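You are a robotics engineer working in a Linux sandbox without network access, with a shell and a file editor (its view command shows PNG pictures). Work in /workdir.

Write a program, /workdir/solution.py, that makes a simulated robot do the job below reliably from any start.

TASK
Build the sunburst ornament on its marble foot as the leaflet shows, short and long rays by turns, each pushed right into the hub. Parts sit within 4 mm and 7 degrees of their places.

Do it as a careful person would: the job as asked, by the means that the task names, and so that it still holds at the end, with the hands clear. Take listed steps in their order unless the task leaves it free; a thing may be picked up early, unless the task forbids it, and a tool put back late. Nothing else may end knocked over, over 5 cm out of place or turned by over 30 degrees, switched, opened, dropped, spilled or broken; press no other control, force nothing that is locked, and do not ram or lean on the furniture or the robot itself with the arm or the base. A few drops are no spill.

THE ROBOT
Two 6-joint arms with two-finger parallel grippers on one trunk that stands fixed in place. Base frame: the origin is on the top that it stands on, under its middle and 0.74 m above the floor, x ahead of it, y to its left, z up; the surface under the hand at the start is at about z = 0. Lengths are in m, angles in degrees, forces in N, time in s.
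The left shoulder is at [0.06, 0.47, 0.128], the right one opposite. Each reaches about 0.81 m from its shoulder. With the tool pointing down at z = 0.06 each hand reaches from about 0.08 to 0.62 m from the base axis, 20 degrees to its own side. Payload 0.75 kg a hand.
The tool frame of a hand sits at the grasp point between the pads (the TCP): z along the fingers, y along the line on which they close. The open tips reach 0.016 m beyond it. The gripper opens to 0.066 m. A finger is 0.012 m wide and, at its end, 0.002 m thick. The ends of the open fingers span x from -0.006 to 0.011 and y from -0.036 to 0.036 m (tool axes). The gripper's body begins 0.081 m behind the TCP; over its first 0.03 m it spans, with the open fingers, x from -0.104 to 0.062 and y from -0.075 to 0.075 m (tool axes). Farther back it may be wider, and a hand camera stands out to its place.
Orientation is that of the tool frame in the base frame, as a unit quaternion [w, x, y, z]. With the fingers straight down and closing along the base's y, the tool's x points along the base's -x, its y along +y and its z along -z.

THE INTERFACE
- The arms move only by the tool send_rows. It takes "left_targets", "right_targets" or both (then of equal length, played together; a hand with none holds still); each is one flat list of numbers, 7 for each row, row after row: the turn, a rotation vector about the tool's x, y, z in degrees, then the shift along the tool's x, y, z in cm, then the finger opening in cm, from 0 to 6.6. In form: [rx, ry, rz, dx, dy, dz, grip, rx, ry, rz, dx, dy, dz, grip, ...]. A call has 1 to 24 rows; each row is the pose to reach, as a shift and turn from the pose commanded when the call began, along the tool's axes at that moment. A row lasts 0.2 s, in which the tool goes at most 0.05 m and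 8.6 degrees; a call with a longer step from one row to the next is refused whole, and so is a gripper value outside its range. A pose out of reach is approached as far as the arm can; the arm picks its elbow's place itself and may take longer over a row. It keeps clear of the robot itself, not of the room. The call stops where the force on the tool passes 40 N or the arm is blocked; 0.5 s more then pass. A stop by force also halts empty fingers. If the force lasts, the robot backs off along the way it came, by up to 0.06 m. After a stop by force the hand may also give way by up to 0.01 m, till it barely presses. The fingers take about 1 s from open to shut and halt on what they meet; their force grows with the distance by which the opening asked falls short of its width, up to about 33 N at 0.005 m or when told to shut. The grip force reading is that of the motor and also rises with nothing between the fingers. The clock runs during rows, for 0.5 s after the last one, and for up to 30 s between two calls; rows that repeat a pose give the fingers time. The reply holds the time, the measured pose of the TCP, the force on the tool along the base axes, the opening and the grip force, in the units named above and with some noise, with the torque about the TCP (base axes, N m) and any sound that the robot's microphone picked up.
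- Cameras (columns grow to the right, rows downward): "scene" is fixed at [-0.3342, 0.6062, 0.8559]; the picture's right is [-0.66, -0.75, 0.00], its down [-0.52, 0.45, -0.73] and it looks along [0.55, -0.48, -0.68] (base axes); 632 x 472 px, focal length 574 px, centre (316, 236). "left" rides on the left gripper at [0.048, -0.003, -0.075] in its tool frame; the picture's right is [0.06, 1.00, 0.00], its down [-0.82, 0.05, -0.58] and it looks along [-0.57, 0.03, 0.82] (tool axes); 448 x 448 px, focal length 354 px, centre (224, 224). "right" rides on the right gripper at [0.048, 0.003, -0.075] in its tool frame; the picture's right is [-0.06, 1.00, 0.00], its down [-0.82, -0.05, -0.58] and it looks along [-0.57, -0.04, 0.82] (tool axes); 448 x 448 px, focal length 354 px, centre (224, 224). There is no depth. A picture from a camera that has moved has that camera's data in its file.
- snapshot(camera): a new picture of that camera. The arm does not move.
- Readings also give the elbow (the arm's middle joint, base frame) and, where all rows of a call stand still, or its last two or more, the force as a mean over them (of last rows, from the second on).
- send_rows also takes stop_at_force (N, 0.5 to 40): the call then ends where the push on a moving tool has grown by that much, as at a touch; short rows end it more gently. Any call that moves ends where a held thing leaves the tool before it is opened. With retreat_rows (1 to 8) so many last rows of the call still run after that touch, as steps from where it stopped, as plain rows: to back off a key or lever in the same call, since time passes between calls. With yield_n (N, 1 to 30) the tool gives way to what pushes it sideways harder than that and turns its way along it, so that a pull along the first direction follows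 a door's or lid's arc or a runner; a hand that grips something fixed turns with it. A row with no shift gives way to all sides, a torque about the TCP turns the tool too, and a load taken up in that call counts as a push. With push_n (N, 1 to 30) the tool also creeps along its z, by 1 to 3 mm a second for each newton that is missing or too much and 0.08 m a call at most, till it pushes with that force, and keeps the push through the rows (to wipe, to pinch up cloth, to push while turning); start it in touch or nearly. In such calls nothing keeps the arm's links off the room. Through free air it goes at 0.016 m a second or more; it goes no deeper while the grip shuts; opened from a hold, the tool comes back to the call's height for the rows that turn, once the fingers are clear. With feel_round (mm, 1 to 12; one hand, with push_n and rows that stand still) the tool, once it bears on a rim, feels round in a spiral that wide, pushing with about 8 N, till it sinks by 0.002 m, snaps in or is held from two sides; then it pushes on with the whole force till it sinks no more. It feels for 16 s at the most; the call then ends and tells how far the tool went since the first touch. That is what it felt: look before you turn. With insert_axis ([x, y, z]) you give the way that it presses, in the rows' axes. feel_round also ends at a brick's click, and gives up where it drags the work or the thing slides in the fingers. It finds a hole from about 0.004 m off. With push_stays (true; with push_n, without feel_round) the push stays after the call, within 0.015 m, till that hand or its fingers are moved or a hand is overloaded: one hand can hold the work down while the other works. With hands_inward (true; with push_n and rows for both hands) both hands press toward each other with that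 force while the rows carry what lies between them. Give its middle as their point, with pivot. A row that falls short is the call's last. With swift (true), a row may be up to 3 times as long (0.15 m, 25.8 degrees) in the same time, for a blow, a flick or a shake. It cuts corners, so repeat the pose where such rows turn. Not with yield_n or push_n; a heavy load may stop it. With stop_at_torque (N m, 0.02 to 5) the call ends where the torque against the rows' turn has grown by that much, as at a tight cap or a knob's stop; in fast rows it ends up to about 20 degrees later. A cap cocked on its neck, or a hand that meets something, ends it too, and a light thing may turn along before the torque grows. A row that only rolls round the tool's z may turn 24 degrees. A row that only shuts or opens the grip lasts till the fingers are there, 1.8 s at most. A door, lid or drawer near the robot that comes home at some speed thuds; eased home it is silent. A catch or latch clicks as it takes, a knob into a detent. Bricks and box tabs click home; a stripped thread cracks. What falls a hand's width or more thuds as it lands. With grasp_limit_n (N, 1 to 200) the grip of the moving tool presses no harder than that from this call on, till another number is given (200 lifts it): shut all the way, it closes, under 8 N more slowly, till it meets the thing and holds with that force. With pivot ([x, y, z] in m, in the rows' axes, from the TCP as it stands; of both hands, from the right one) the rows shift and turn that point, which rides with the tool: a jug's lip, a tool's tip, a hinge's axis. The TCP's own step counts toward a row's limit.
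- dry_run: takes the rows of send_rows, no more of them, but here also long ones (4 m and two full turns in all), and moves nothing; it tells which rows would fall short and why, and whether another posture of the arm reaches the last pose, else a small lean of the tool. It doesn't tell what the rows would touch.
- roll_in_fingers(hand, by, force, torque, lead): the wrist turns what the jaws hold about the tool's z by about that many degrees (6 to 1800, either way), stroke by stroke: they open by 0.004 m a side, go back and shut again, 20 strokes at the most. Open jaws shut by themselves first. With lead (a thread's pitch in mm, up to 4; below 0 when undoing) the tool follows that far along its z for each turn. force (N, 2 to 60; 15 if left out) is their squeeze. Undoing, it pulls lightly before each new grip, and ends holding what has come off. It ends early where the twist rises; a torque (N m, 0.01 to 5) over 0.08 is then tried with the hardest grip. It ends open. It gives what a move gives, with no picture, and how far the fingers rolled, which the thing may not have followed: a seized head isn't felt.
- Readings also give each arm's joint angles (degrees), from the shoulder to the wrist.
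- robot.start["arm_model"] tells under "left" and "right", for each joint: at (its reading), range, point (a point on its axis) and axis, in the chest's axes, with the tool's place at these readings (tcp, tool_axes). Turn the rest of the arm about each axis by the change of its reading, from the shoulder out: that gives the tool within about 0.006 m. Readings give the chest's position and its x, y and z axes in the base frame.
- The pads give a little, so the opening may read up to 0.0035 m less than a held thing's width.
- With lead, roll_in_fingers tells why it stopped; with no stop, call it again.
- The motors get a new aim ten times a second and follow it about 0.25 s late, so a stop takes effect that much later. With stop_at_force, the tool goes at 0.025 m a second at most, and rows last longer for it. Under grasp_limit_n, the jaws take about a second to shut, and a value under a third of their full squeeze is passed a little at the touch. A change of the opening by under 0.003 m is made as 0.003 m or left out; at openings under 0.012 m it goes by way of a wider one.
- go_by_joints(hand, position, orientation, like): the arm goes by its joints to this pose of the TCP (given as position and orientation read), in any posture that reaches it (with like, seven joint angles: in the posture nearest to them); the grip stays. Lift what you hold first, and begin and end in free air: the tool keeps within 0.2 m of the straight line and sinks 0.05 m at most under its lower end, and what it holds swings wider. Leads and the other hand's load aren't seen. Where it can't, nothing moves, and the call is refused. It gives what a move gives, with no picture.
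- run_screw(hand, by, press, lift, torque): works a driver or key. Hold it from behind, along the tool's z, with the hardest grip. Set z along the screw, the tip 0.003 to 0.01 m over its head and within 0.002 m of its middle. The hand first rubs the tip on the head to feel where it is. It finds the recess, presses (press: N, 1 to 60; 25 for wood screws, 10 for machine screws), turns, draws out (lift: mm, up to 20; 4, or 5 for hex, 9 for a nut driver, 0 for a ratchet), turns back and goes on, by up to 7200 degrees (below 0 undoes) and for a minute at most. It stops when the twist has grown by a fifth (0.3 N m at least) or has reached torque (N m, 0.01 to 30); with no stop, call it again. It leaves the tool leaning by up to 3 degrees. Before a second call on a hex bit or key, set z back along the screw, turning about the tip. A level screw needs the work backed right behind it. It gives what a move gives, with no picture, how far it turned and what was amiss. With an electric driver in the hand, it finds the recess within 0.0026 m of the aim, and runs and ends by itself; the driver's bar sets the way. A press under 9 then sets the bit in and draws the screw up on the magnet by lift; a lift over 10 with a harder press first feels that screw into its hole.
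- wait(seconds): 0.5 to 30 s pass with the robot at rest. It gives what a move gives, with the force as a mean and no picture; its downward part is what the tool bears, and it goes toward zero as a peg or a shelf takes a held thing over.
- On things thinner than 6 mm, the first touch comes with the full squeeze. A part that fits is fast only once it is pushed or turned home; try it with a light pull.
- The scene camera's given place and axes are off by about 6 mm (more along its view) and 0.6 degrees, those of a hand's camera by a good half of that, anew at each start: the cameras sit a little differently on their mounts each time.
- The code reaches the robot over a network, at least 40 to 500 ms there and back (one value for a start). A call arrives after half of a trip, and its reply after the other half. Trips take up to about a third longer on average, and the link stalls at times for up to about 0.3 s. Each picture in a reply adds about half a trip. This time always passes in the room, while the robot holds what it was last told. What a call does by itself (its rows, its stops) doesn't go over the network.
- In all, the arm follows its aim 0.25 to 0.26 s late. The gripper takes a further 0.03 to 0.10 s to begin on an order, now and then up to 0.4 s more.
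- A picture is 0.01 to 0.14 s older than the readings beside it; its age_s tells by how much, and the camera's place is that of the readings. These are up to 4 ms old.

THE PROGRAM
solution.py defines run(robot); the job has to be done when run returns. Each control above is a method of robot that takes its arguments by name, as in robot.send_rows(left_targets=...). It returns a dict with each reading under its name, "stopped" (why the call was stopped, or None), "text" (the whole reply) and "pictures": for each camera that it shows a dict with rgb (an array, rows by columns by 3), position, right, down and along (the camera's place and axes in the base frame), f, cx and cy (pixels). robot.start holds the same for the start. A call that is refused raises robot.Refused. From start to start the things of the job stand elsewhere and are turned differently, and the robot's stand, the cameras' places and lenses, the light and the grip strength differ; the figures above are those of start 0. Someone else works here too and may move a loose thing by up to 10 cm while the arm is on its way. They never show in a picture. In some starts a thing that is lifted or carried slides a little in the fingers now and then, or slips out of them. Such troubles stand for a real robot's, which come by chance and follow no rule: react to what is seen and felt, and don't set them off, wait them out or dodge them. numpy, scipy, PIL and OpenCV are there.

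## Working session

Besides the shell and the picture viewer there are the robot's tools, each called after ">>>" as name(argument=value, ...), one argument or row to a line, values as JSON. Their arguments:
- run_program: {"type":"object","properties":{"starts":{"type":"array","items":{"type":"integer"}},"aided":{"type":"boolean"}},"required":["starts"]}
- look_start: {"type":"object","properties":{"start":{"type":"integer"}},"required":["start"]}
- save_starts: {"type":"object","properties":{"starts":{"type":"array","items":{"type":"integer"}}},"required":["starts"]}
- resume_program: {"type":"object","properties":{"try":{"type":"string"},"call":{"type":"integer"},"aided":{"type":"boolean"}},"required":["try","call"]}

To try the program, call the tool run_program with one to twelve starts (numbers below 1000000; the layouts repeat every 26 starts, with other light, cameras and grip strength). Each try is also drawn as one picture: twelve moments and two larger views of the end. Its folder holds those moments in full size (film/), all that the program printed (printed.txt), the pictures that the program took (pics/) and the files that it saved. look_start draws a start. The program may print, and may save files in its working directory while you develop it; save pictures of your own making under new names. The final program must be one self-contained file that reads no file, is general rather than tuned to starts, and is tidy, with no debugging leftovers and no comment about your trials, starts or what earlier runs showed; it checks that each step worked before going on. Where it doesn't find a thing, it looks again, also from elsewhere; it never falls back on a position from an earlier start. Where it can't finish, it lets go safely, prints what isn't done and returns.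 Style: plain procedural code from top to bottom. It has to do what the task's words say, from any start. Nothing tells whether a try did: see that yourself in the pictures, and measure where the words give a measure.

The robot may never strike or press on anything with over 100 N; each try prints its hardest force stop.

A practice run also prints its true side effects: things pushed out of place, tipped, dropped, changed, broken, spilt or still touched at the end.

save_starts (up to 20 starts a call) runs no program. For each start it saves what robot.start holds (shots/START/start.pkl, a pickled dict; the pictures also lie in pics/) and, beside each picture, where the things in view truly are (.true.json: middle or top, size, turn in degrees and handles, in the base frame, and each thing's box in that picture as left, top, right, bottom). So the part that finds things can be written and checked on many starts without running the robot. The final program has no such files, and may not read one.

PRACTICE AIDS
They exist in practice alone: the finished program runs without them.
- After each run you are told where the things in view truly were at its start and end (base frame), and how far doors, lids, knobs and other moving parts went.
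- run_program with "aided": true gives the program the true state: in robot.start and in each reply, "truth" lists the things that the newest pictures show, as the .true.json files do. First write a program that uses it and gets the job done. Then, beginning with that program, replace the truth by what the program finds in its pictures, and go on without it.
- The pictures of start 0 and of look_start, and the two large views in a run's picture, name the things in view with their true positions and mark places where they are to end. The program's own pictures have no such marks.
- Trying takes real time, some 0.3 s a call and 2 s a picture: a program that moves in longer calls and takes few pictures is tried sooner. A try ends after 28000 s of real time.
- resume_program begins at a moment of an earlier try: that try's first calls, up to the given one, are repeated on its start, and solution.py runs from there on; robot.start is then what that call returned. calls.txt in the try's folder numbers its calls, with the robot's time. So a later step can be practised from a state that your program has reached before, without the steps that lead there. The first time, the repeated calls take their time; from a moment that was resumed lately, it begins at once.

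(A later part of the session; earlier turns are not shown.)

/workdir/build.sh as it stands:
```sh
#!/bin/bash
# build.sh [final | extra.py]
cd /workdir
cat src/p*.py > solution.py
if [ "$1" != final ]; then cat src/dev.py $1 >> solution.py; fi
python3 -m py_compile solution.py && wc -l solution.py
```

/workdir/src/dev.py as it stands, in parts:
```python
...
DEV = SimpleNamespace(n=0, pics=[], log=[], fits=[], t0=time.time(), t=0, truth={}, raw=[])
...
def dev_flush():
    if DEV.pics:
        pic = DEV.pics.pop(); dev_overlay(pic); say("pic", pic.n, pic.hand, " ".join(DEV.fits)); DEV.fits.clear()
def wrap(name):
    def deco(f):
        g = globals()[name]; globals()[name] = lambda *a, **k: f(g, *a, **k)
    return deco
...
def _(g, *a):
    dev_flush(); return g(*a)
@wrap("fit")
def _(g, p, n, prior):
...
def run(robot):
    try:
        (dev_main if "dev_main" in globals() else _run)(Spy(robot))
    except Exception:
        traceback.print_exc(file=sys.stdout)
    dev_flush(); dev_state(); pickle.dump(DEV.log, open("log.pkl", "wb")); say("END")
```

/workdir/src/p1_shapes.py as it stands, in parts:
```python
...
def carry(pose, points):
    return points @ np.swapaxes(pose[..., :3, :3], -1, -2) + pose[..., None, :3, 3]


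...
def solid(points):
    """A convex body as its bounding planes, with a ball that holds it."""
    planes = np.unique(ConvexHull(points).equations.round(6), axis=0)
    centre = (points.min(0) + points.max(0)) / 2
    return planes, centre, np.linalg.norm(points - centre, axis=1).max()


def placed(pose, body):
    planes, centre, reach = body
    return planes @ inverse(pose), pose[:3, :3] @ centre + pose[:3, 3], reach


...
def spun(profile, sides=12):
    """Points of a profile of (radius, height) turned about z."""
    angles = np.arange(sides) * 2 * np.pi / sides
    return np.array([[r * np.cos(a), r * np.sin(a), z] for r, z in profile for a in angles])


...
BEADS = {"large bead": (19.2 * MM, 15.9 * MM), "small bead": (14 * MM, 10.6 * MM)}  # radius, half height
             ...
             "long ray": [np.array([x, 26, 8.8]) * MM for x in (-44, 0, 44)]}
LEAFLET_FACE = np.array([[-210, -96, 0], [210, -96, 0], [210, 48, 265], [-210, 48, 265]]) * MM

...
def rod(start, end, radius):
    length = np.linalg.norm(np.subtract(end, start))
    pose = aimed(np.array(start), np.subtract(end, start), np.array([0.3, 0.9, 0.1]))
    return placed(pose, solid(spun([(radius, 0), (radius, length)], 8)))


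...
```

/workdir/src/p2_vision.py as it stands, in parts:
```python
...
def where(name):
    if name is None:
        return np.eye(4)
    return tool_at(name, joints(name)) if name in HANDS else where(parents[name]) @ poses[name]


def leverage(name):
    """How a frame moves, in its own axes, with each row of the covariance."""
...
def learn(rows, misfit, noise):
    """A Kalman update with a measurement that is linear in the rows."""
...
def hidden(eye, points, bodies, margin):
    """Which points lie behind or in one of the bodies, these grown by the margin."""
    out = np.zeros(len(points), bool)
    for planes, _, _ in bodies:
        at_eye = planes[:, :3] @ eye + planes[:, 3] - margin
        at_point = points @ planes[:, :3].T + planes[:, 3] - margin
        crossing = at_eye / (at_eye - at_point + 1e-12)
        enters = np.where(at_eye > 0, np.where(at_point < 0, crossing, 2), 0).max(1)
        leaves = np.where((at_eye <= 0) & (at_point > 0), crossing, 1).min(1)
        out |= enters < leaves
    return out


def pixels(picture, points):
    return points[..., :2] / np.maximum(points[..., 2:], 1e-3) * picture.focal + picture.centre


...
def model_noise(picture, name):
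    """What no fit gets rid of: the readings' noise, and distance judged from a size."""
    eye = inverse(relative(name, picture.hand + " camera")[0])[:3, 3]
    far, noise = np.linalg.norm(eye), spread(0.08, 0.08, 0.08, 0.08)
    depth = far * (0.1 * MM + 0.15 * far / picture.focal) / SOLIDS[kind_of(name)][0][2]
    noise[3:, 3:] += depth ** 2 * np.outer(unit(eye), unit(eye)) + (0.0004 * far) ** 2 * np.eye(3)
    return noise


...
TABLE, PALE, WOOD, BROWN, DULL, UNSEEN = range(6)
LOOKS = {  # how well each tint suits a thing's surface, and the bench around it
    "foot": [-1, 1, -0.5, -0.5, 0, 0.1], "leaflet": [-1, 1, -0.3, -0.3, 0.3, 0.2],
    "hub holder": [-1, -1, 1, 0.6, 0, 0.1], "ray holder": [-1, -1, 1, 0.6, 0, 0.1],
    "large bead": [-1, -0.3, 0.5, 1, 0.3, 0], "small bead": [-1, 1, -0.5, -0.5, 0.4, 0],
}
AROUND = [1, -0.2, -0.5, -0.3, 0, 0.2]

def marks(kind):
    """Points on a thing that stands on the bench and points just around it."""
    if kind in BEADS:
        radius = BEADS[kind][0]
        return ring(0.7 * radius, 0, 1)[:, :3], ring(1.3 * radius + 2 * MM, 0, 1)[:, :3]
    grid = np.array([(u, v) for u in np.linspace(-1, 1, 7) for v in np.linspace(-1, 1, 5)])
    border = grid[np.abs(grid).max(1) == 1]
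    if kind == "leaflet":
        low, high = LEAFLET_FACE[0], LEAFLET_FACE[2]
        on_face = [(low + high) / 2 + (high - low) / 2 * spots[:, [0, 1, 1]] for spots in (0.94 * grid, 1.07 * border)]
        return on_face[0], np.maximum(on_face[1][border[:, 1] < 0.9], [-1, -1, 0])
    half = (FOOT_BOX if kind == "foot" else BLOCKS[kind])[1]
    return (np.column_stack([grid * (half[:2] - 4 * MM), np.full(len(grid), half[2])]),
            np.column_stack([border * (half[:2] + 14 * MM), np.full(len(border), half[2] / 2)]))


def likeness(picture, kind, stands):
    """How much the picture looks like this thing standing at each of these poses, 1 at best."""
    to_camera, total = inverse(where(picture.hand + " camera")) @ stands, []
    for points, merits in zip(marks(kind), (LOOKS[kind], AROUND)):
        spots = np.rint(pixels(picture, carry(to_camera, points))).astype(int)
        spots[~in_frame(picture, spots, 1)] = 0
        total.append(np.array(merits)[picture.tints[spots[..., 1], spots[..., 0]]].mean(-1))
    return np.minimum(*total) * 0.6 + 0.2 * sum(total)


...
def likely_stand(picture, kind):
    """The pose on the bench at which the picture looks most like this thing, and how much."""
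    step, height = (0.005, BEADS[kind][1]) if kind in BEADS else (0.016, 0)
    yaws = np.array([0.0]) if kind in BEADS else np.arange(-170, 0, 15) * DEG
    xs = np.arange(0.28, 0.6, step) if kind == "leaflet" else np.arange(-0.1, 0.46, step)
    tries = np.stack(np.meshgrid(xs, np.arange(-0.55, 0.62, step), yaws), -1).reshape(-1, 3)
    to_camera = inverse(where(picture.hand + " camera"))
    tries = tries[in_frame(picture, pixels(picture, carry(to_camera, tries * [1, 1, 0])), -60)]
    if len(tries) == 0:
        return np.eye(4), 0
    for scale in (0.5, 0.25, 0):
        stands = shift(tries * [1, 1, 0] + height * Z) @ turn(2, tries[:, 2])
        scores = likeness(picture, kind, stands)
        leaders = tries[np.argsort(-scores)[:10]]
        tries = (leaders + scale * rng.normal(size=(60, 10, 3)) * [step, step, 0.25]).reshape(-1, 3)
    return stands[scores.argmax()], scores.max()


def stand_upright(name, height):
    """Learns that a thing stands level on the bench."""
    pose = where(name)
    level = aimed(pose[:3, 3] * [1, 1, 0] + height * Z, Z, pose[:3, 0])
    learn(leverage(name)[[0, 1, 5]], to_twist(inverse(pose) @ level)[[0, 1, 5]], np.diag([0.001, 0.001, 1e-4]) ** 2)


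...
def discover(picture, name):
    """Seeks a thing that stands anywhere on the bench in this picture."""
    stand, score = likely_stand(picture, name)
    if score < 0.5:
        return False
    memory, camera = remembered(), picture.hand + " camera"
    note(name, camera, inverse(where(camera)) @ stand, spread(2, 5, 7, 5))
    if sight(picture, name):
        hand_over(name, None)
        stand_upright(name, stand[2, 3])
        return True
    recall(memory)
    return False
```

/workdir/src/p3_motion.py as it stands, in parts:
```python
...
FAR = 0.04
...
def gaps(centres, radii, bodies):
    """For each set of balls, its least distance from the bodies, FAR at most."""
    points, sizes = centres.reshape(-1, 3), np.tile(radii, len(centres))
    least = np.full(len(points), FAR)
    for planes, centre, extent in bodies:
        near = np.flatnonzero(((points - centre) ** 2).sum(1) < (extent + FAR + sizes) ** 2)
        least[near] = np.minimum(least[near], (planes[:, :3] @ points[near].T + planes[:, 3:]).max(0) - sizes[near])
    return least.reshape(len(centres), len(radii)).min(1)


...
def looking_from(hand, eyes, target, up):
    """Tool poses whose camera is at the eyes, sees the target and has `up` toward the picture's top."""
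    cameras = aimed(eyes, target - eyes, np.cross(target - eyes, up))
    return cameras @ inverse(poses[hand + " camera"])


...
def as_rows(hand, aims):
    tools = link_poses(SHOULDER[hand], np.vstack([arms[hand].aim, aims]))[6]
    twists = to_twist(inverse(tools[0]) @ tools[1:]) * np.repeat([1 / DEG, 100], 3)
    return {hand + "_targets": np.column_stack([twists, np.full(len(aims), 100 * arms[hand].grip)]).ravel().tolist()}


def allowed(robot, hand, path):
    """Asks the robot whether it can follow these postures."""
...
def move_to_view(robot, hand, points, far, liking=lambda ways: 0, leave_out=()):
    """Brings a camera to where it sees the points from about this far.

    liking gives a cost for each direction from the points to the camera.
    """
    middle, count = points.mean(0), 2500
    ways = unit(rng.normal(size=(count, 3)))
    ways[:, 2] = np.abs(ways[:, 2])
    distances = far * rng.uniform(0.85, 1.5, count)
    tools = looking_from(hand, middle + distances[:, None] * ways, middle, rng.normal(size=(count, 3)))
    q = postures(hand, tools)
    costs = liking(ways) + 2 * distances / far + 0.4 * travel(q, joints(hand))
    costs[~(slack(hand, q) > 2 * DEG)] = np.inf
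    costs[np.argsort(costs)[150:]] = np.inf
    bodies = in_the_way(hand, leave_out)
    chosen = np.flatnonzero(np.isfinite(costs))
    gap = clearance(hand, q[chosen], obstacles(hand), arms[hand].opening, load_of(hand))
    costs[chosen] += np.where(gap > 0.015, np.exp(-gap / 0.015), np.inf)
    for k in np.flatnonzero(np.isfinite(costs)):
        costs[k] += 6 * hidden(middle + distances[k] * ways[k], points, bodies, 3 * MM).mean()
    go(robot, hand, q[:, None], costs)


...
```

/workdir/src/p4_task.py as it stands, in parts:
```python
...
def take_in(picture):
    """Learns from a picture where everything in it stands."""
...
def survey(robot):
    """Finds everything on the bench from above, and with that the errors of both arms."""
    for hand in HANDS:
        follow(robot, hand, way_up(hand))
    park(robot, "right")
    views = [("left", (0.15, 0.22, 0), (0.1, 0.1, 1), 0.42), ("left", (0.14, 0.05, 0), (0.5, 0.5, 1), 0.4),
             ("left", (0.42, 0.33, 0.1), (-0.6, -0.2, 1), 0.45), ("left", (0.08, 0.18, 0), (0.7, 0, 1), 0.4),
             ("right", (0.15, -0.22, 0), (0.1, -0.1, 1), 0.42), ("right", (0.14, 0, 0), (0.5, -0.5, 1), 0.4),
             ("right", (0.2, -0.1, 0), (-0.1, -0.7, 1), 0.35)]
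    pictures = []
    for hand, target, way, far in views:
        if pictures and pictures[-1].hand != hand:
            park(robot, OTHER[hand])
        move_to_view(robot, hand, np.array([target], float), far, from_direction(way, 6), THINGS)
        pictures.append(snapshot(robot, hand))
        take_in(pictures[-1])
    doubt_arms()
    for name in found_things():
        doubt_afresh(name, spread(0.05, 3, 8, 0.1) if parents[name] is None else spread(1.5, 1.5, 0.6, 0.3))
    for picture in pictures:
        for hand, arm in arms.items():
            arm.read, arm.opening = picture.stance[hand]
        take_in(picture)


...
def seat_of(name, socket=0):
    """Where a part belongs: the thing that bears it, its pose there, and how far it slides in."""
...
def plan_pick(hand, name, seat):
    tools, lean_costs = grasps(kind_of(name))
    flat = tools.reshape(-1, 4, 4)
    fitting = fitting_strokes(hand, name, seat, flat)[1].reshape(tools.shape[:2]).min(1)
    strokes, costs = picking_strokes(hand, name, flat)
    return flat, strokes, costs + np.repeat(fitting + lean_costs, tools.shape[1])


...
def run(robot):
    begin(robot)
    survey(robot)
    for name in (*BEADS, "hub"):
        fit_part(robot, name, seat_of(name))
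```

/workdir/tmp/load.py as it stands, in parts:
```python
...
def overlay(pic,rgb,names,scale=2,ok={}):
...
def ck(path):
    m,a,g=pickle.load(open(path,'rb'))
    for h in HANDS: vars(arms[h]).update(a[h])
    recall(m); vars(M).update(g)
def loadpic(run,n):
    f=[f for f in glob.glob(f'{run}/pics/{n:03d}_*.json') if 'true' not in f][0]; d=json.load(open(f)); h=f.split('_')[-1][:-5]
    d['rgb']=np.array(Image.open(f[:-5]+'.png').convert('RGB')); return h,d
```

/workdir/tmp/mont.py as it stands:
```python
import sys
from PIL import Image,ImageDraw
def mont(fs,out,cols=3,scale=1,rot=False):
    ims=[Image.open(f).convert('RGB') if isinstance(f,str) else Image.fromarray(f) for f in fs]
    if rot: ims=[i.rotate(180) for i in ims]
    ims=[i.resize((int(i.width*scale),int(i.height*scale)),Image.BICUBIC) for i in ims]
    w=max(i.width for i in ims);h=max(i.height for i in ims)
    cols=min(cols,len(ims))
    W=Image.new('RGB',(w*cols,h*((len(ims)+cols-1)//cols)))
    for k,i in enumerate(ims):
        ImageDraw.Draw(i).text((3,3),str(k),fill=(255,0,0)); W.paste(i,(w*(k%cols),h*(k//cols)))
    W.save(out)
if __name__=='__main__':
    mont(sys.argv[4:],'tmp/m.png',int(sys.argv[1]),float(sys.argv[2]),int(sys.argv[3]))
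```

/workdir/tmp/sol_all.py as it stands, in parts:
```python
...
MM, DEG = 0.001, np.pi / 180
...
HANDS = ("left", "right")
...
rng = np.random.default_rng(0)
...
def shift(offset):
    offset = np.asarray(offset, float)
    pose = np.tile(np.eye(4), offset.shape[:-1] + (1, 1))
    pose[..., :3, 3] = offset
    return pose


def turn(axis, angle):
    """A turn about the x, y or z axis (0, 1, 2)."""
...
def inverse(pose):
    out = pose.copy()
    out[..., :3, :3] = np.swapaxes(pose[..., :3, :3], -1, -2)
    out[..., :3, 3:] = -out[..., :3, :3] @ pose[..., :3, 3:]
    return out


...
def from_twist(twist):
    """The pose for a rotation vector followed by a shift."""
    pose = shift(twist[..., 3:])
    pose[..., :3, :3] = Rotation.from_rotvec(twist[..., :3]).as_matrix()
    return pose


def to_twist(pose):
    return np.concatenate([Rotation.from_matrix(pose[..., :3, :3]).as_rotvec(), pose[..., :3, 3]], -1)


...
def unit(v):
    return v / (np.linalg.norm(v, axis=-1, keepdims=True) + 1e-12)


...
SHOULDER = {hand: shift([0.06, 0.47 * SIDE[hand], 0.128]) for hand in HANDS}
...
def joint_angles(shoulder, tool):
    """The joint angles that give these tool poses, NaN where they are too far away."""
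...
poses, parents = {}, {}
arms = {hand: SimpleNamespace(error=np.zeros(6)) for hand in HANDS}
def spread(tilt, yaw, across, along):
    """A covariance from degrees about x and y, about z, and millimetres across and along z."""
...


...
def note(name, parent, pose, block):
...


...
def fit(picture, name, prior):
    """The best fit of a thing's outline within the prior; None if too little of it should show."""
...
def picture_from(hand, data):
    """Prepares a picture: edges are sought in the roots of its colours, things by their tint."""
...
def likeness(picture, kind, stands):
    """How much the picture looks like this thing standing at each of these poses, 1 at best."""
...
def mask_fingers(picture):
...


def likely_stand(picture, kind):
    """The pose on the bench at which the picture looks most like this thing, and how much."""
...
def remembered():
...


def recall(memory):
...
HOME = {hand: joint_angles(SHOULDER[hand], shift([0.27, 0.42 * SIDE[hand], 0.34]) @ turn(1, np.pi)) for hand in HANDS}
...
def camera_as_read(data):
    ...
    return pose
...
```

View /workdir/tmp/m.png

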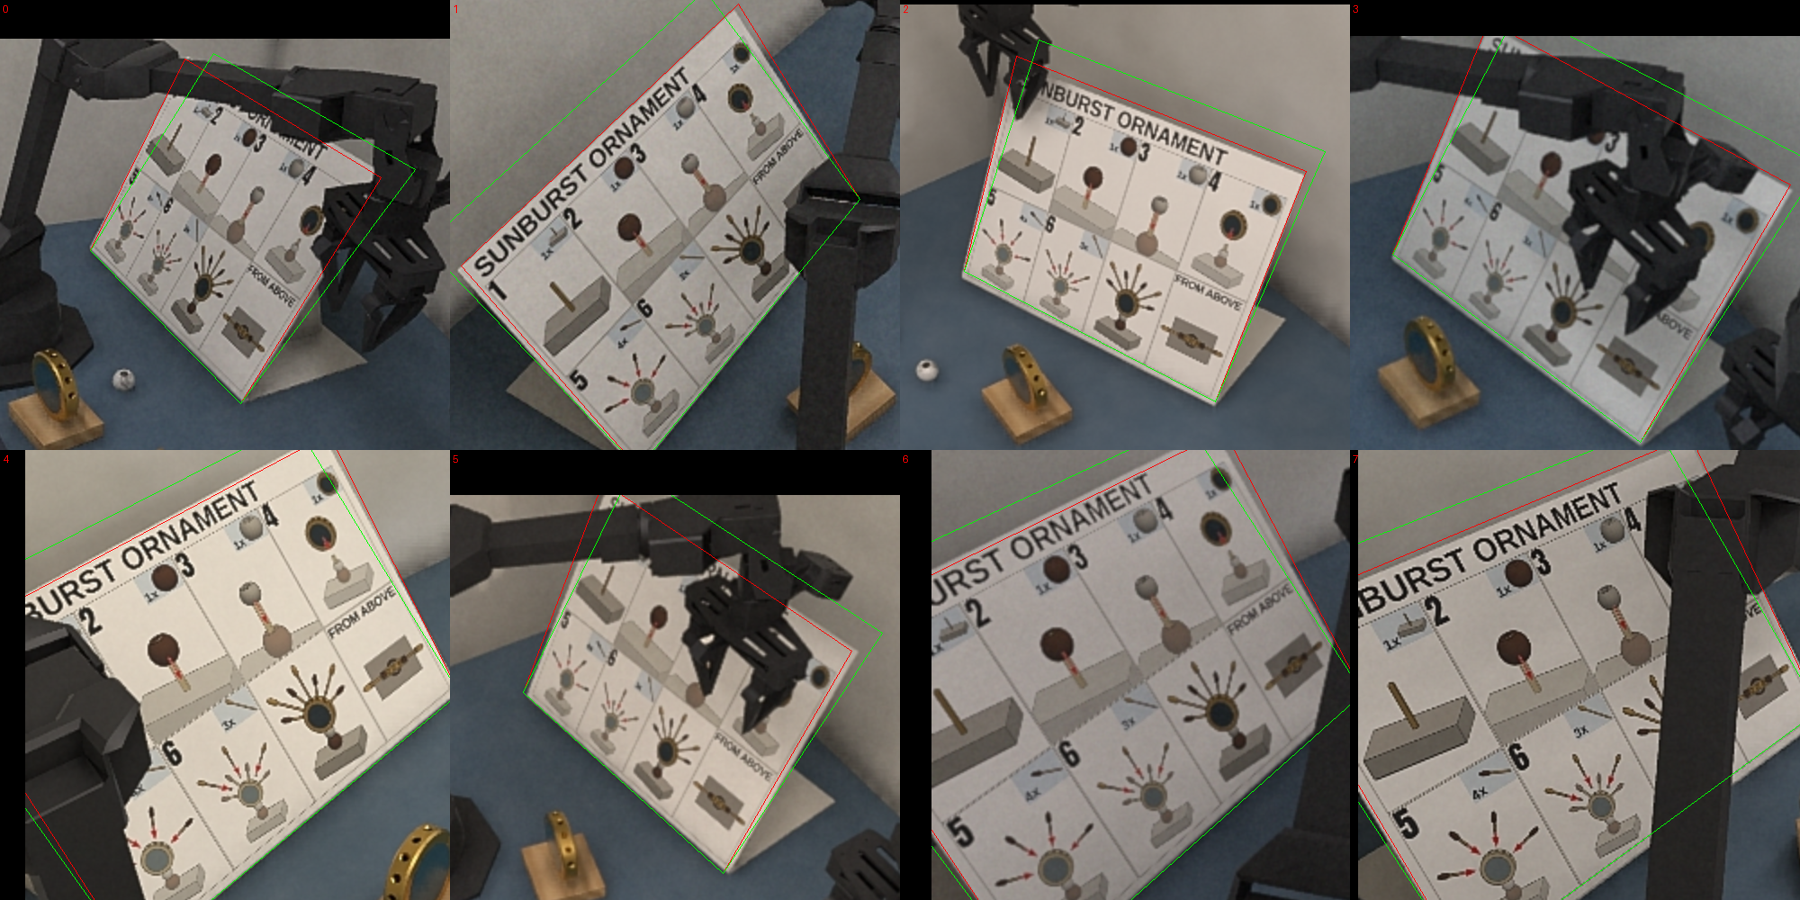

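```bash
cd /workdir; python3 - <<'E'
s=open('src/dev.py').read()
s=s.replace('''    dev_flush(); return g(*a)
@wrap("fit")''','''    dev_flush(); p = g(*a); DEV.raw.append((p.n, p.hand, remembered(), {h: dict(vars(arms[h])) for h in HANDS})); return p
@wrap("fit")''')
s=s.replace('''pickle.dump(DEV.log, open("log.pkl", "wb"));''','''pickle.dump(DEV.log, open("log.pkl", "wb")); pickle.dump(DEV.raw, open("raw.pkl", "wb"));''')
open('src/dev.py','w').write(s)
s=open('src/p3_motion.py').read()
s=s.replace('''    twists = to_twist(inverse(tools[0]) @ tools[1:]) * np.repeat([1 / DEG, 100], 3)
''','''    twists = to_twist(inverse(tools[0]) @ tools[1:]) * np.repeat([1 / DEG, 100], 3)
    for before, twist in zip(twists, twists[1:]):
        if np.linalg.norm(twist[:3] - before[:3]) > 180:
            twist[:3] -= 360 * unit(twist[:3])
''')
s=s.replace("distances = far * rng.uniform(0.85, 1.5, count)","distances = far * rng.uniform(0.85, 1.4, count)")
s=s.replace("2 * distances / far + 0.4","3 * np.abs(distances / far - 1) + 0.4")
open('src/p3_motion.py','w').write(s)
E
cat >> tmp/load.py <<'E'
def replay(run,n):
    raw=pickle.load(open(run+'/raw.pkl','rb')); fs=[f for f in sorted(glob.glob(run+'/pics/*.png'),key=lambda f:int(os.path.basename(f).split('_')[0])) if '/000_' not in f and 'scene' not in f]
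    fs=fs[len(fs)-len(raw):]
    k=[r[0] for r in raw].index(n); _,h,m,a=raw[k]
    for g in HANDS: vars(arms[g]).update(a[g])
    recall(m); d=json.load(open(fs[k][:-4]+'.json')); d=dict(d); d['rgb']=np.array(Image.open(fs[k]).convert('RGB'))
    d.setdefault('cx',224); d.setdefault('cy',224)
    p=picture_from(h,d); mask_fingers(p); p.rgb=d['rgb']; return p
E
cat runs/014_start10/pics/016_left.json; df -h . | tail -1; ls runs/014_start10
```

```text
{"position": [0.1772, 0.2645, 0.4503], "right": [-0.6354, 0.714, -0.294], "down": [0.5361, 0.6818, 0.4976], "along": [0.5558, 0.1585, -0.816], "f": 353.9, "cx": 224.0, "cy": 224.0, "age_s": 0.079}/dev/vda        252G  1.8G   80G   3% /
calls.txt
ck0027.pkl
film
film.png
log.pkl
o0007.jpg
o0010.jpg
o0013.jpg
o0017.jpg
o0021.jpg
o0024.jpg
o0027.jpg
pics
printed.txt
solution.py
```

```bash
cd /workdir; cat > tmp/t6.py <<'E'
from load import *
import cProfile,pstats
ck('runs/014_start10/ck0027.pkl'); h,d=loadpic('runs/014_start10',16)
arms[h].read=joint_angles(SHOULDER[h],camera_as_read(d)@inverse(arms[h].mount)); arms['right'].read=HOME['right']
p=picture_from(h,d); mask_fingers(p)
T,sc=likely_stand(p,'leaflet'); print(T[:3,3],to_twist(T)[:3]/DEG,sc)
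note('leaflet',None,T,spread(0.1,5,20,1)); a=overlay(p,d['rgb'],['leaflet'])
Tt=shift([0.466-0.0015,0.413+0.003,0])@turn(2,-76*DEG); print(likeness(p,'leaflet',Tt[None]))
r=fit(p,'leaflet',spread(0.3,4,20,1)); print(r.support,r.twist); poses['leaflet']=T@from_twist(r.twist); b=overlay(p,d['rgb'],['leaflet']); print(poses['leaflet'][:3,3])
poses['leaflet']=Tt; c=overlay(p,d['rgb'],['leaflet'])
mont([a,b,c,np.uint8([[0,0,255],[255,255,255],[255,160,0],[120,50,0],[100,100,100],[0,0,0]])[p.tints]],'tmp/m.png',4,0.55)
E
python3 tmp/t6.py
```

```text
[0.5   0.284 0.   ] [ 0.    0.   -5.05] 0.6635164835164833
[0.565]
0.22206568729918483 [ 0.001 -0.     0.059  0.019  0.008  0.   ]
[0.519 0.29  0.   ]
```

View /workdir/tmp/m.png

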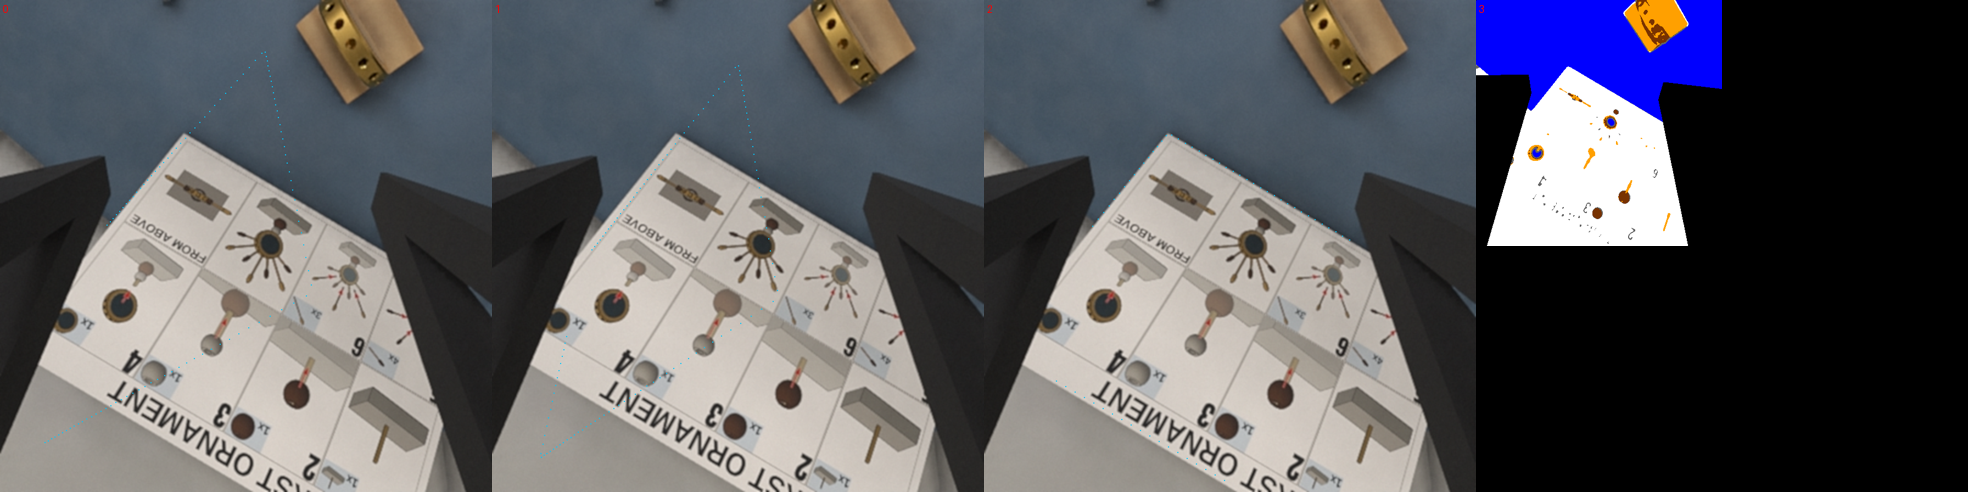

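```bash
cd /workdir; python3 - <<'E'
s=open('src/p1_shapes.py').read()
s=s.replace("[210, 48, 265], [-210, 48, 265]]","[210, 53, 265], [-210, 53, 265]]").replace("[[-210, -96, 0], [210, -96, 0],","[[-210, -97, 0], [210, -97, 0],")
open('src/p1_shapes.py','w').write(s)
s=open('src/p2_vision.py').read()
s=s.replace('''        on_face = [(low + high) / 2 + (high - low) / 2 * spots[:, [0, 1, 1]] for spots in (0.94 * grid, 1.07 * border)]
        return on_face[0], np.maximum(on_face[1][border[:, 1] < 0.9], [-1, -1, 0])
''','''        before = [(u * high[0], low[1] - 0.01, 0) for u in np.linspace(-1, 1, 13)]
        beside = [(u * (high[0] + 0.012), low[1] + v, 1.77 * v) for u in (-1, 1) for v in (0, 0.02, 0.04)]
        return (low + high) / 2 + (high - low) * 0.47 * grid[:, [0, 1, 1]], np.array(before + beside)
''')
s=s.replace('''    yaws = np.array([0.0]) if kind in BEADS else np.arange(-170, 0, 15) * DEG
    xs = np.arange(0.28, 0.6, step) if kind == "leaflet" else np.arange(-0.1, 0.46, step)
''','''    xs, yaws = np.arange(-0.1, 0.46, step), np.arange(-170, 0, 180 if kind in BEADS else 15) * DEG
    if kind == "leaflet":
        xs, yaws = np.arange(0.28, 0.6, step), np.arange(-125, -45, 7) * DEG
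''')
s=s.replace('''    far, noise = np.linalg.norm(eye), spread(0.08, 0.08, 0.08, 0.08)
''','''    far, noise = np.linalg.norm(eye), spread(0.6, 0.6, 3, 2) if name == "leaflet" else spread(0.08, 0.08, 0.08, 0.08)
''')
s=s.replace('''spread(2, 5, 7, 5))''','''spread(2, 5, 15 if name == "leaflet" else 7, 5))''')
s=s.replace('''    learn(leverage(name)[[0, 1, 5]], to_twist(inverse(pose) @ level)[[0, 1, 5]], np.diag([0.001, 0.001, 1e-4]) ** 2)''','''    learn(leverage(name)[[0, 1, 5]], to_twist(inverse(pose) @ level)[[0, 1, 5]], np.diag([0.001, 0.001, 1e-4]) ** 2)''')
open('src/p2_vision.py','w').write(s)
s=open('src/p3_motion.py').read()
s=s.replace('''np.cross(target - eyes, up))
''','''np.cross(target - eyes, up)) @ turn(0, -6 * DEG)
''')
open('src/p3_motion.py','w').write(s)
s=open('src/p4_task.py').read()
s=s.replace('''("left", (0.42, 0.33, 0.1), (-0.6, -0.2, 1), 0.45)''','''("left", (0.36, 0.3, 0.05), (-0.35, -0.35, 1), 0.55)''')
open('src/p4_task.py','w').write(s)
E
cat > tmp/t7.py <<'E'
from truth import *
import cProfile,pstats
ck('runs/014_start10/ck0027.pkl'); h,d=loadpic('runs/014_start10',16)
arms[h].read=joint_angles(SHOULDER[h],camera_as_read(d)@inverse(arms[h].mount)); arms['right'].read=HOME['right']
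p=picture_from(h,d); mask_fingers(p); print(discover(p,'leaflet'),where('leaflet')[:3,3])
T=looking_from('left',np.array([[0.2,0.2,0.4]]),np.array([0.2,0.1,0]),np.array([[0,-1.,0]]))[0]; print(pixels(p,carry(inverse(T@poses['left camera']),np.array([[0.2,0.1,0],[0.2,0.05,0]]))))
M.follow=lambda *a,**k:None; M.allowed=lambda *a:True
h,d=loadpic('runs/014_start10',12); arms[h].read=joint_angles(SHOULDER[h],camera_as_read(d)@inverse(arms[h].mount)); p=picture_from(h,d); mask_fingers(p)
cProfile.run("take_in(p); move_to_view(None,'left',np.array([[0.14,0.1,0.1]]),0.2); plan_pick('left','large bead',seat_of('large bead'))",'tmp/prof')
pstats.Stats('tmp/prof').sort_stats('cumtime').print_stats(28)
E
python3 tmp/t7.py | cut -c1-150; nproc; python3 -c "
import numpy; numpy.show_config()" | grep -i -A3 '"blas"' | head; env | grep -i thread
```

```text
True [ 0.492  0.313 -0.   ]
[[223.5   186.304]
 [223.5   144.914]]
Sat Dec 26 05:28:26 2026    tmp/prof

         296888 function calls (285077 primitive calls) in 1.575 seconds

   Ordered by: cumulative time
   List reduced from 307 to 28 due to restriction <28>

   ncalls  tottime  percall  cumtime  percall filename:lineno(function)
        1    0.000    0.000    1.575    1.575 {built-in method builtins.exec}
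        1    0.000    0.000    1.574    1.574 <string>:1(<module>)
        8    0.004    0.000    0.635    0.079 /workdir/tmp/sol_all.py:771(clearance)
        1    0.000    0.000    0.609    0.609 /workdir/tmp/sol_all.py:1058(take_in)
       14    0.002    0.000    0.608    0.043 /workdir/tmp/sol_all.py:607(sight)
        1    0.000    0.000    0.580    0.580 /workdir/tmp/sol_all.py:1149(plan_pick)
        2    0.001    0.000    0.571    0.286 /workdir/tmp/sol_all.py:803(stroke_costs)
       24    0.312    0.013    0.564    0.023 /workdir/tmp/sol_all.py:761(gaps)
       14    0.001    0.000    0.466    0.033 /workdir/tmp/sol_all.py:583(fit)
      178    0.337    0.002    0.411    0.002 /workdir/tmp/sol_all.py:479(hidden)
        1    0.000    0.000    0.400    0.400 /workdir/tmp/sol_all.py:1141(picking_strokes)
        1    0.003    0.003    0.386    0.386 /workdir/tmp/sol_all.py:1000(move_to_view)
    15420    0.312    0.000    0.312    0.000 {method 'reduce' of 'numpy.ufunc' objects}
      577    0.002    0.000    0.230    0.000 {method 'sum' of 'numpy.ndarray' objects}
       34    0.002    0.000    0.201    0.006 /workdir/tmp/sol_all.py:500(showing)
        1    0.000    0.000    0.179    0.179 /workdir/tmp/sol_all.py:1132(fitting_strokes)
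       28    0.000    0.000    0.123    0.004 /workdir/tmp/sol_all.py:422(relative)
   184/56    0.003    0.000    0.104    0.002 /workdir/tmp/sol_all.py:412(leverage)
       18    0.001    0.000    0.095    0.005 /workdir/tmp/sol_all.py:461(arm_bodies)
       15    0.000    0.000    0.088    0.006 /workdir/tmp/sol_all.py:472(in_the_way)
      244    0.021    0.000    0.087    0.000 /workdir/tmp/sol_all.py:100(link_poses)
       20    0.008    0.000    0.085    0.004 /workdir/tmp/sol_all.py:565(settle)
       70    0.001    0.000    0.079    0.001 /workdir/tmp/sol_all.py:338(rod)
 1828/847    0.004    0.000    0.074    0.000 /workdir/tmp/sol_all.py:406(where)
      134    0.034    0.000    0.073    0.001 /workdir/tmp/sol_all.py:135(solid)
      190    0.001    0.000    0.066    0.000 /workdir/tmp/sol_all.py:402(tool_at)
       12    0.021    0.002    0.063    0.005 /workdir/tmp/sol_all.py:540(best_guesses)


2
    "blas": {
      "name": "scipy-openblas",
      "found": true,
      "version": "0.3.30",
numpy/__config__.py:155: UserWarning: Install `pyyaml` for better output
  warnings.warn("Install `pyyaml` for better output", stacklevel=1)
```

```bash
cd /workdir; python3 - <<'E'
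s=open('src/p2_vision.py').read()
s=s.replace('''    for planes, _, _ in bodies:
        at_eye''','''    middle = points.mean(0)
    size, sight_line = np.linalg.norm(points - middle, axis=1).max() + abs(margin), middle - eye
    for planes, centre, extent in bodies:
        share = min(max((centre - eye) @ sight_line / (sight_line @ sight_line), 0), 1)
        if np.linalg.norm(centre - eye - share * sight_line) > extent + size:
            continue
        at_eye''')
s=s.replace('''    "foot": [-1, 1, -0.5, -0.5, 0, 0.1], "leaflet": [-1, 1, -0.3, -0.3, 0.3, 0.2],
    "hub holder": [-1, -1, 1, 0.6, 0, 0.1], "ray holder": [-1, -1, 1, 0.6, 0, 0.1],
''','''    "foot": [-1, 1, -0.5, -0.5, 0, 0], "leaflet": [-3, 1, 0, 0, 0.3, 0],
    "hub holder": [-1, -1, 1, 0.6, 0, 0], "ray holder": [-1, -1, 1, 0.6, 0, 0],
''').replace("AROUND = [1, -0.2, -0.5, -0.3, 0, 0.2]","AROUND = [1, -0.2, -0.5, -0.3, 0, 0]")
s=s.replace('''        total.append(np.array(merits)[picture.tints[spots[..., 1], spots[..., 0]]].mean(-1))
''','''        tints = picture.tints[spots[..., 1], spots[..., 0]]
        total.append(np.array(merits)[tints].mean(-1) / np.maximum(0.1 + 0.9 * (tints != UNSEEN).mean(-1), 0.5))
''')
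open('src/p2_vision.py','w').write(s)
s=open('src/p3_motion.py').read()
s=s.replace('''    points, sizes = centres.reshape(-1, 3), np.tile(radii, len(centres))
    least = np.full(len(points), FAR)
    for planes, centre, extent in bodies:
        near = np.flatnonzero(((points - centre) ** 2).sum(1) < (extent + FAR + sizes) ** 2)
        least[near] = np.minimum(least[near], (planes[:, :3] @ points[near].T + planes[:, 3:]).max(0) - sizes[near])
''','''    points, sizes = np.ascontiguousarray(centres.reshape(-1, 3).T), np.tile(radii, len(centres))
    least, squares = np.full(len(sizes), FAR), (points ** 2).sum(0)
    for planes, centre, extent in bodies:
        near = np.flatnonzero(squares - 2 * centre @ points < (extent + FAR + radii.max()) ** 2 - centre @ centre)
        least[near] = np.minimum(least[near], (planes[:, :3] @ points[:, near] + planes[:, 3:]).max(0) - sizes[near])
''')
open('src/p3_motion.py','w').write(s)
s=open('src/p1_shapes.py').read()
s=s.replace('''    return placed(pose, solid(spun([(radius, 0), (radius, length)], 8)))
''','''    sides = [[np.cos(a), np.sin(a), 0, -0.95 * radius] for a in np.arange(8) * np.pi / 4]
    planes = np.array(sides + [[0, 0, -1, 0], [0, 0, 1, -length]])
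    return placed(pose, (planes, length / 2 * Z, np.hypot(length / 2, radius)))
''')
open('src/p1_shapes.py','w').write(s)
E
python3 tmp/t7.py | cut -c1-150 | head -22; ./build.sh
```

```text
True [ 0.466  0.415 -0.   ]
[[223.5   186.304]
 [223.5   144.914]]
Sat Dec 26 05:28:54 2026    tmp/prof

         304179 function calls (292368 primitive calls) in 0.908 seconds

   Ordered by: cumulative time
   List reduced from 306 to 28 due to restriction <28>

   ncalls  tottime  percall  cumtime  percall filename:lineno(function)
        1    0.000    0.000    0.908    0.908 {built-in method builtins.exec}
        1    0.000    0.000    0.908    0.908 <string>:1(<module>)
        8    0.002    0.000    0.413    0.052 /workdir/tmp/sol_all.py:779(clearance)
        1    0.000    0.000    0.396    0.396 /workdir/tmp/sol_all.py:1066(take_in)
       14    0.001    0.000    0.396    0.028 /workdir/tmp/sol_all.py:614(sight)
        1    0.000    0.000    0.395    0.395 /workdir/tmp/sol_all.py:1157(plan_pick)
        2    0.000    0.000    0.390    0.195 /workdir/tmp/sol_all.py:811(stroke_costs)
       24    0.356    0.015    0.378    0.016 /workdir/tmp/sol_all.py:769(gaps)
        1    0.000    0.000    0.357    0.357 /workdir/tmp/sol_all.py:1149(picking_strokes)
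       14    0.001    0.000    0.287    0.020 /workdir/tmp/sol_all.py:590(fit)
      178    0.072    0.000    0.118    0.001 /workdir/tmp/sol_all.py:481(hidden)
1353 solution.py
```

>>> run_program(
  starts=[10,1],
  aided=true,
)

```text
start 10: the program ran to its end; ended at 208 s after 127 calls; force stops 0; side effects: none; picture: runs/015_start10/film.png
truly, at the start (base frame, m): large bead middle [0.232, 0.004, 0.016], turned -49.0 degrees; small bead middle [0.306, 0.085, 0.011], turned -100.0 degrees; round hub middle [0.212, 0.267, 0.064], turned -101.0 degrees; short ray middle [0.227, -0.117, 0.049], turned -129.0 degrees; long ray middle [0.251, -0.167, 0.066], turned -129.0 degrees; short ray middle [0.2, -0.151, 0.049], turned -129.0 degrees; long ray middle [0.224, -0.199, 0.066], turned -129.0 degrees; short ray middle [0.172, -0.185, 0.049], turned -129.0 degrees; long ray middle [0.199, -0.237, 0.066], turned -129.0 degrees; short ray middle [0.144, -0.219, 0.049], turned -129.0 degrees; marble foot middle [0.14, 0.1, 0.053], turned -90.0 degrees; hub holder middle [0.212, 0.267, 0.019], turned -101.0 degrees; ray holder middle [0.206, -0.184, 0.014], turned -129.0 degrees; leaflet middle [0.466, 0.413, 0.133], turned -76.0 degrees
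truly, at the end (base frame, m): large bead middle [0.141, 0.1, 0.048], turned -63.0 degrees; small bead middle [0.14, 0.099, 0.075], turned -57.0 degrees; round hub middle [0.14, 0.1, 0.126], turned -90.0 degrees; short ray middle [0.227, -0.117, 0.049], turned -129.0 degrees; long ray middle [0.251, -0.167, 0.066], turned -129.0 degrees; short ray middle [0.2, -0.151, 0.049], turned -129.0 degrees; long ray middle [0.224, -0.199, 0.066], turned -129.0 degrees; short ray middle [0.172, -0.185, 0.049], turned -129.0 degrees; long ray middle [0.199, -0.237, 0.066], turned -129.0 degrees; short ray middle [0.144, -0.219, 0.049], turned -129.0 degrees; marble foot middle [0.14, 0.1, 0.053], turned -90.0 degrees; hub holder middle [0.21, 0.268, 0.019], turned -101.0 degrees; ray holder middle [0.206, -0.184, 0.014], turned -129.0 degrees; leaflet middle [0.466, 0.413, 0.133], turned -76.0 degrees
]
[118 t193 r367] pic 118 left hub:0.65/1
[119 t193 r370]   in hand [-6.7   0.53 16.45] rot [165.82  -0.24  68.55]
[119 t193 r370] pic 119 right foot:0.86/1 hubH:0.79/8 largebead:0.75/1 smallbead:0.81/1 hub:0.74/1
[120 t198 r376]    mouth [ 0.22 -0.28 13.09] (entry 20) tilt [0.21 0.08] F [-0.7 -0.6  3.4] lag [ 0.22  0.36 -0.02 -0.62 -0.12  0.16] w 17.8
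[121 t200 r382]    mouth [ 0.67 -0.44  0.25] (entry 20) tilt [-0.08  0.08] F [-0.5  2.7  8.8] lag [ 0.23  0.65  0.05 -0.72 -0.19  0.34] w 17.8
[122 t200 r385] pic 122 left hub:0.45/5
[123 t200 r389] pic 123 right foot:0.86/1 hubH:0.82/5 largebead:0.75/1 smallbead:0.79/2 hub:0.73/3
[124 t204 r395] grip left (0.034,) -> 33.7 mm 0.1 N
[126 t206 r401] pic 126 left foot:0.80/1 hub:0.67/1
[127 t206 r404] FITTED hub foot [ -0.09   0.53 125.89] rot [ 0.03 -0.83 -0.05]
[127 t206 r404] pic 127 right foot:0.85/1 hubH:0.84/4 largebead:0.73/1 smallbead:0.80/1 hub:0.75/4
[127 t206 r404] CHECKPOINT fitted hub
[127 t206 r404]    foot on None [139.02  99.42  -0.43] rot [  0.1   0.  -89.8]
[127 t206 r404]    hub holder on None [210.52 266.77  -0.2 ] rot [   0.04    0.02 -100.31]
[127 t206 r404]    ray holder on None [ 205.63 -184.67   -0.1 ] rot [  -0.     -0.04 -129.18]
[127 t206 r404]    leaflet on None [466.69 420.45   0.03] rot [ -0.03   0.02 -76.04]
[127 t206 r404]    large bead on foot [-0.14  0.46 48.96] rot [  -0.52    0.29 -101.47]
[127 t206 r404]    small bead on foot [ 0.41 -0.19 75.04] rot [ -0.31   0.29 -23.99]
[127 t206 r404]    hub on foot [ -0.09   0.53 125.89] rot [ 0.03 -0.83 -0.05]
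[127 t206 r404]    short ray 0 on ray holder [-66.27 -25.91   8.97] rot [ 0.04  0.29 -0.01]
[127 t206 r404]    short ray 1 on ray holder [-22.08 -26.11   8.95] rot [-0.08  0.16 -0.01]
[127 t206 r404]    short ray 2 on ray holder [ 21.98 -26.29   8.77] rot [-0.01 -0.07 -0.01]
[127 t206 r404]    short ray 3 on ray holder [ 66.13 -26.23   8.76] rot [ 0.03 -0.02  0.07]
[127 t206 r404]    long ray 0 on ray holder [-43.79  26.08   8.87] rot [1.34 1.93 0.11]
[127 t206 r404]    long ray 1 on ray holder [-0.12 26.03  8.78] rot [ 2.08 -0.19  0.01]
[127 t206 r404]    long ray 2 on ray holder [44.1  26.18  8.78] rot [-1.95  0.65 -0.03]
[127 t206 r404]    left [ 0.19 -0.5   0.31 -0.09 -0.02  2.31] +- [0.31 0.08 0.03 0.02 0.02 0.34] cam [ 0.98 -0.5   3.64] rot [-0.03 -0.04 -0.04]
[127 t206 r404]    right [ 0.12 -0.34  0.19 -0.28  0.5  -0.02] +- [0.31 0.11 0.09 0.03 0.02 0.34] cam [ 3.1  -1.72  5.54] rot [ 0.37  0.32 -0.02]
[127 t206 r404] END

start 1: the program ran to its end; ended at 121 s after 72 calls; force stops 0; side effects: none; picture: runs/015_start1/film.png
truly, at the start (base frame, m): large bead middle [0.246, 0.046, 0.016], turned -160.0 degrees; small bead middle [-0.003, 0.292, 0.011], turned -51.0 degrees; round hub middle [0.195, 0.26, 0.064], turned -69.0 degrees; short ray middle [0.191, -0.205, 0.049], turned -101.0 degrees; long ray middle [0.236, -0.239, 0.066], turned -101.0 degrees; short ray middle [0.182, -0.249, 0.049], turned -101.0 degrees; long ray middle [0.227, -0.28, 0.066], turned -101.0 degrees; short ray middle [0.174, -0.292, 0.049], turned -101.0 degrees; long ray middle [0.223, -0.324, 0.066], turned -101.0 degrees; short ray middle [0.165, -0.335, 0.049], turned -101.0 degrees; leaflet middle [0.448, 0.309, 0.133], turned -76.0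 degrees; ray holder middle [0.204, -0.275, 0.014], turned -101.0 degrees; hub holder middle [0.195, 0.26, 0.019], turned -69.0 degrees
truly, at the end (base frame, m): large bead middle [0.14, -0.001, 0.049], turned -170.0 degrees; small bead middle [-0.003, 0.292, 0.011], turned -51.0 degrees; round hub middle [0.195, 0.26, 0.064], turned -69.0 degrees; long ray middle [0.236, -0.239, 0.066], turned -101.0 degrees; short ray middle [0.182, -0.249, 0.049], turned -101.0 degrees; short ray middle [0.174, -0.292, 0.049], turned -101.0 degrees; short ray middle [0.165, -0.335, 0.049], turned -101.0 degrees; marble foot middle [0.14, 0.0, 0.053], turned -90.0 degrees; hub holder middle [0.195, 0.26, 0.019], turned -69.0 degrees; ray holder middle [0.204, -0.275, 0.014], turned -101.0 degrees; leaflet middle [0.448, 0.309, 0.133], turned -76.0 degrees
                                 ~^^^^^^^^^^^^
  File "solution.py", line 1340, in _
    DEV.seat = None; say("PICK", name); r = g(robot, name, seat, *a); say("  in hand", dev_fmt(poses[name])); dev_save("picked " + name); return r
                                            ~^^^^^^^^^^^^^^^^^^^^^^^
  File "solution.py", line 1172, in pick
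    grasp = tools[go(robot, hand, strokes, costs)]
                  ~~^^^^^^^^^^^^^^^^^^^^^^^^^^^^^
  File "solution.py", line 1289, in <lambda>
    g = globals()[name]; globals()[name] = lambda *a, **k: f(g, *a, **k)
                                                           ~^^^^^^^^^^^^
  File "solution.py", line 1320, in _
    dev_flush(); k = g(robot, hand, strokes, costs); say("go", hand, (strokes[k, 0] / DEG).round(), f"cost {costs[k]:.1f} best {costs.min():.1f} of {np.isfinite(costs).sum()}"); return k
                     ~^^^^^^^^^^^^^^^^^^^^^^^^^^^^^
  File "solution.py", line 989, in go
    raise Failed(f"the {hand} arm finds no way there")
<run_path>.Failed: the left arm finds no way there
[72 t118 r206]    foot on None [138.4   -2.48  -0.66] rot [  0.03  -0.02 -90.51]
[72 t118 r206]    hub holder on None [195.93 257.63  -0.01] rot [  0.01   0.   -69.99]
[72 t118 r206]    ray holder on None [169.5  297.09   0.  ] rot [ -0.    -0.   -70.26]
[72 t118 r206]    leaflet on None [452.56 309.2   -0.01] rot [ -0.01   0.01 -76.54]
[72 t118 r206]    large bead on foot [ 0.29 -0.13 47.69] rot [ -0.11  -0.13 -83.77]
[72 t118 r206]    small bead on None [ -0.61 291.4   10.58] rot [   0.     -0.   -172.94]
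[72 t118 r206]    hub on hub holder [-0.14  0.08 62.82] rot [ 0.31  0.2  -0.11]
[72 t118 r206]    short ray 0 on ray holder [-66.  -26.    8.8] rot [0. 0. 0.]
[72 t118 r206]    short ray 1 on ray holder [-22.  -26.    8.8] rot [0. 0. 0.]
[72 t118 r206]    short ray 2 on ray holder [ 22.  -26.    8.8] rot [0. 0. 0.]
[72 t118 r206]    short ray 3 on ray holder [ 66.  -26.    8.8] rot [0. 0. 0.]
[72 t118 r206]    long ray 0 on ray holder [-44.   26.    8.8] rot [0. 0. 0.]
[72 t118 r206]    long ray 1 on ray holder [ 0.  26.   8.8] rot [0. 0. 0.]
[72 t118 r206]    long ray 2 on ray holder [44.  26.   8.8] rot [0. 0. 0.]
[72 t118 r206]    left [-0.4  -0.17 -0.53 -0.66 -0.15  3.29] +- [0.32 0.15 0.14 0.03 0.06 0.34] cam [ 3.83 -1.26  4.33] rot [-0.13  0.19 -0.11]
[72 t118 r206]    right [ 0.06 -0.18  0.5  -2.4   2.2   3.06] +- [0.32 0.31 0.26 0.14 0.12 0.36] cam [ 1.22  0.76 -2.16] rot [-0.12  0.22  0.15]
[72 t118 r206] END
```

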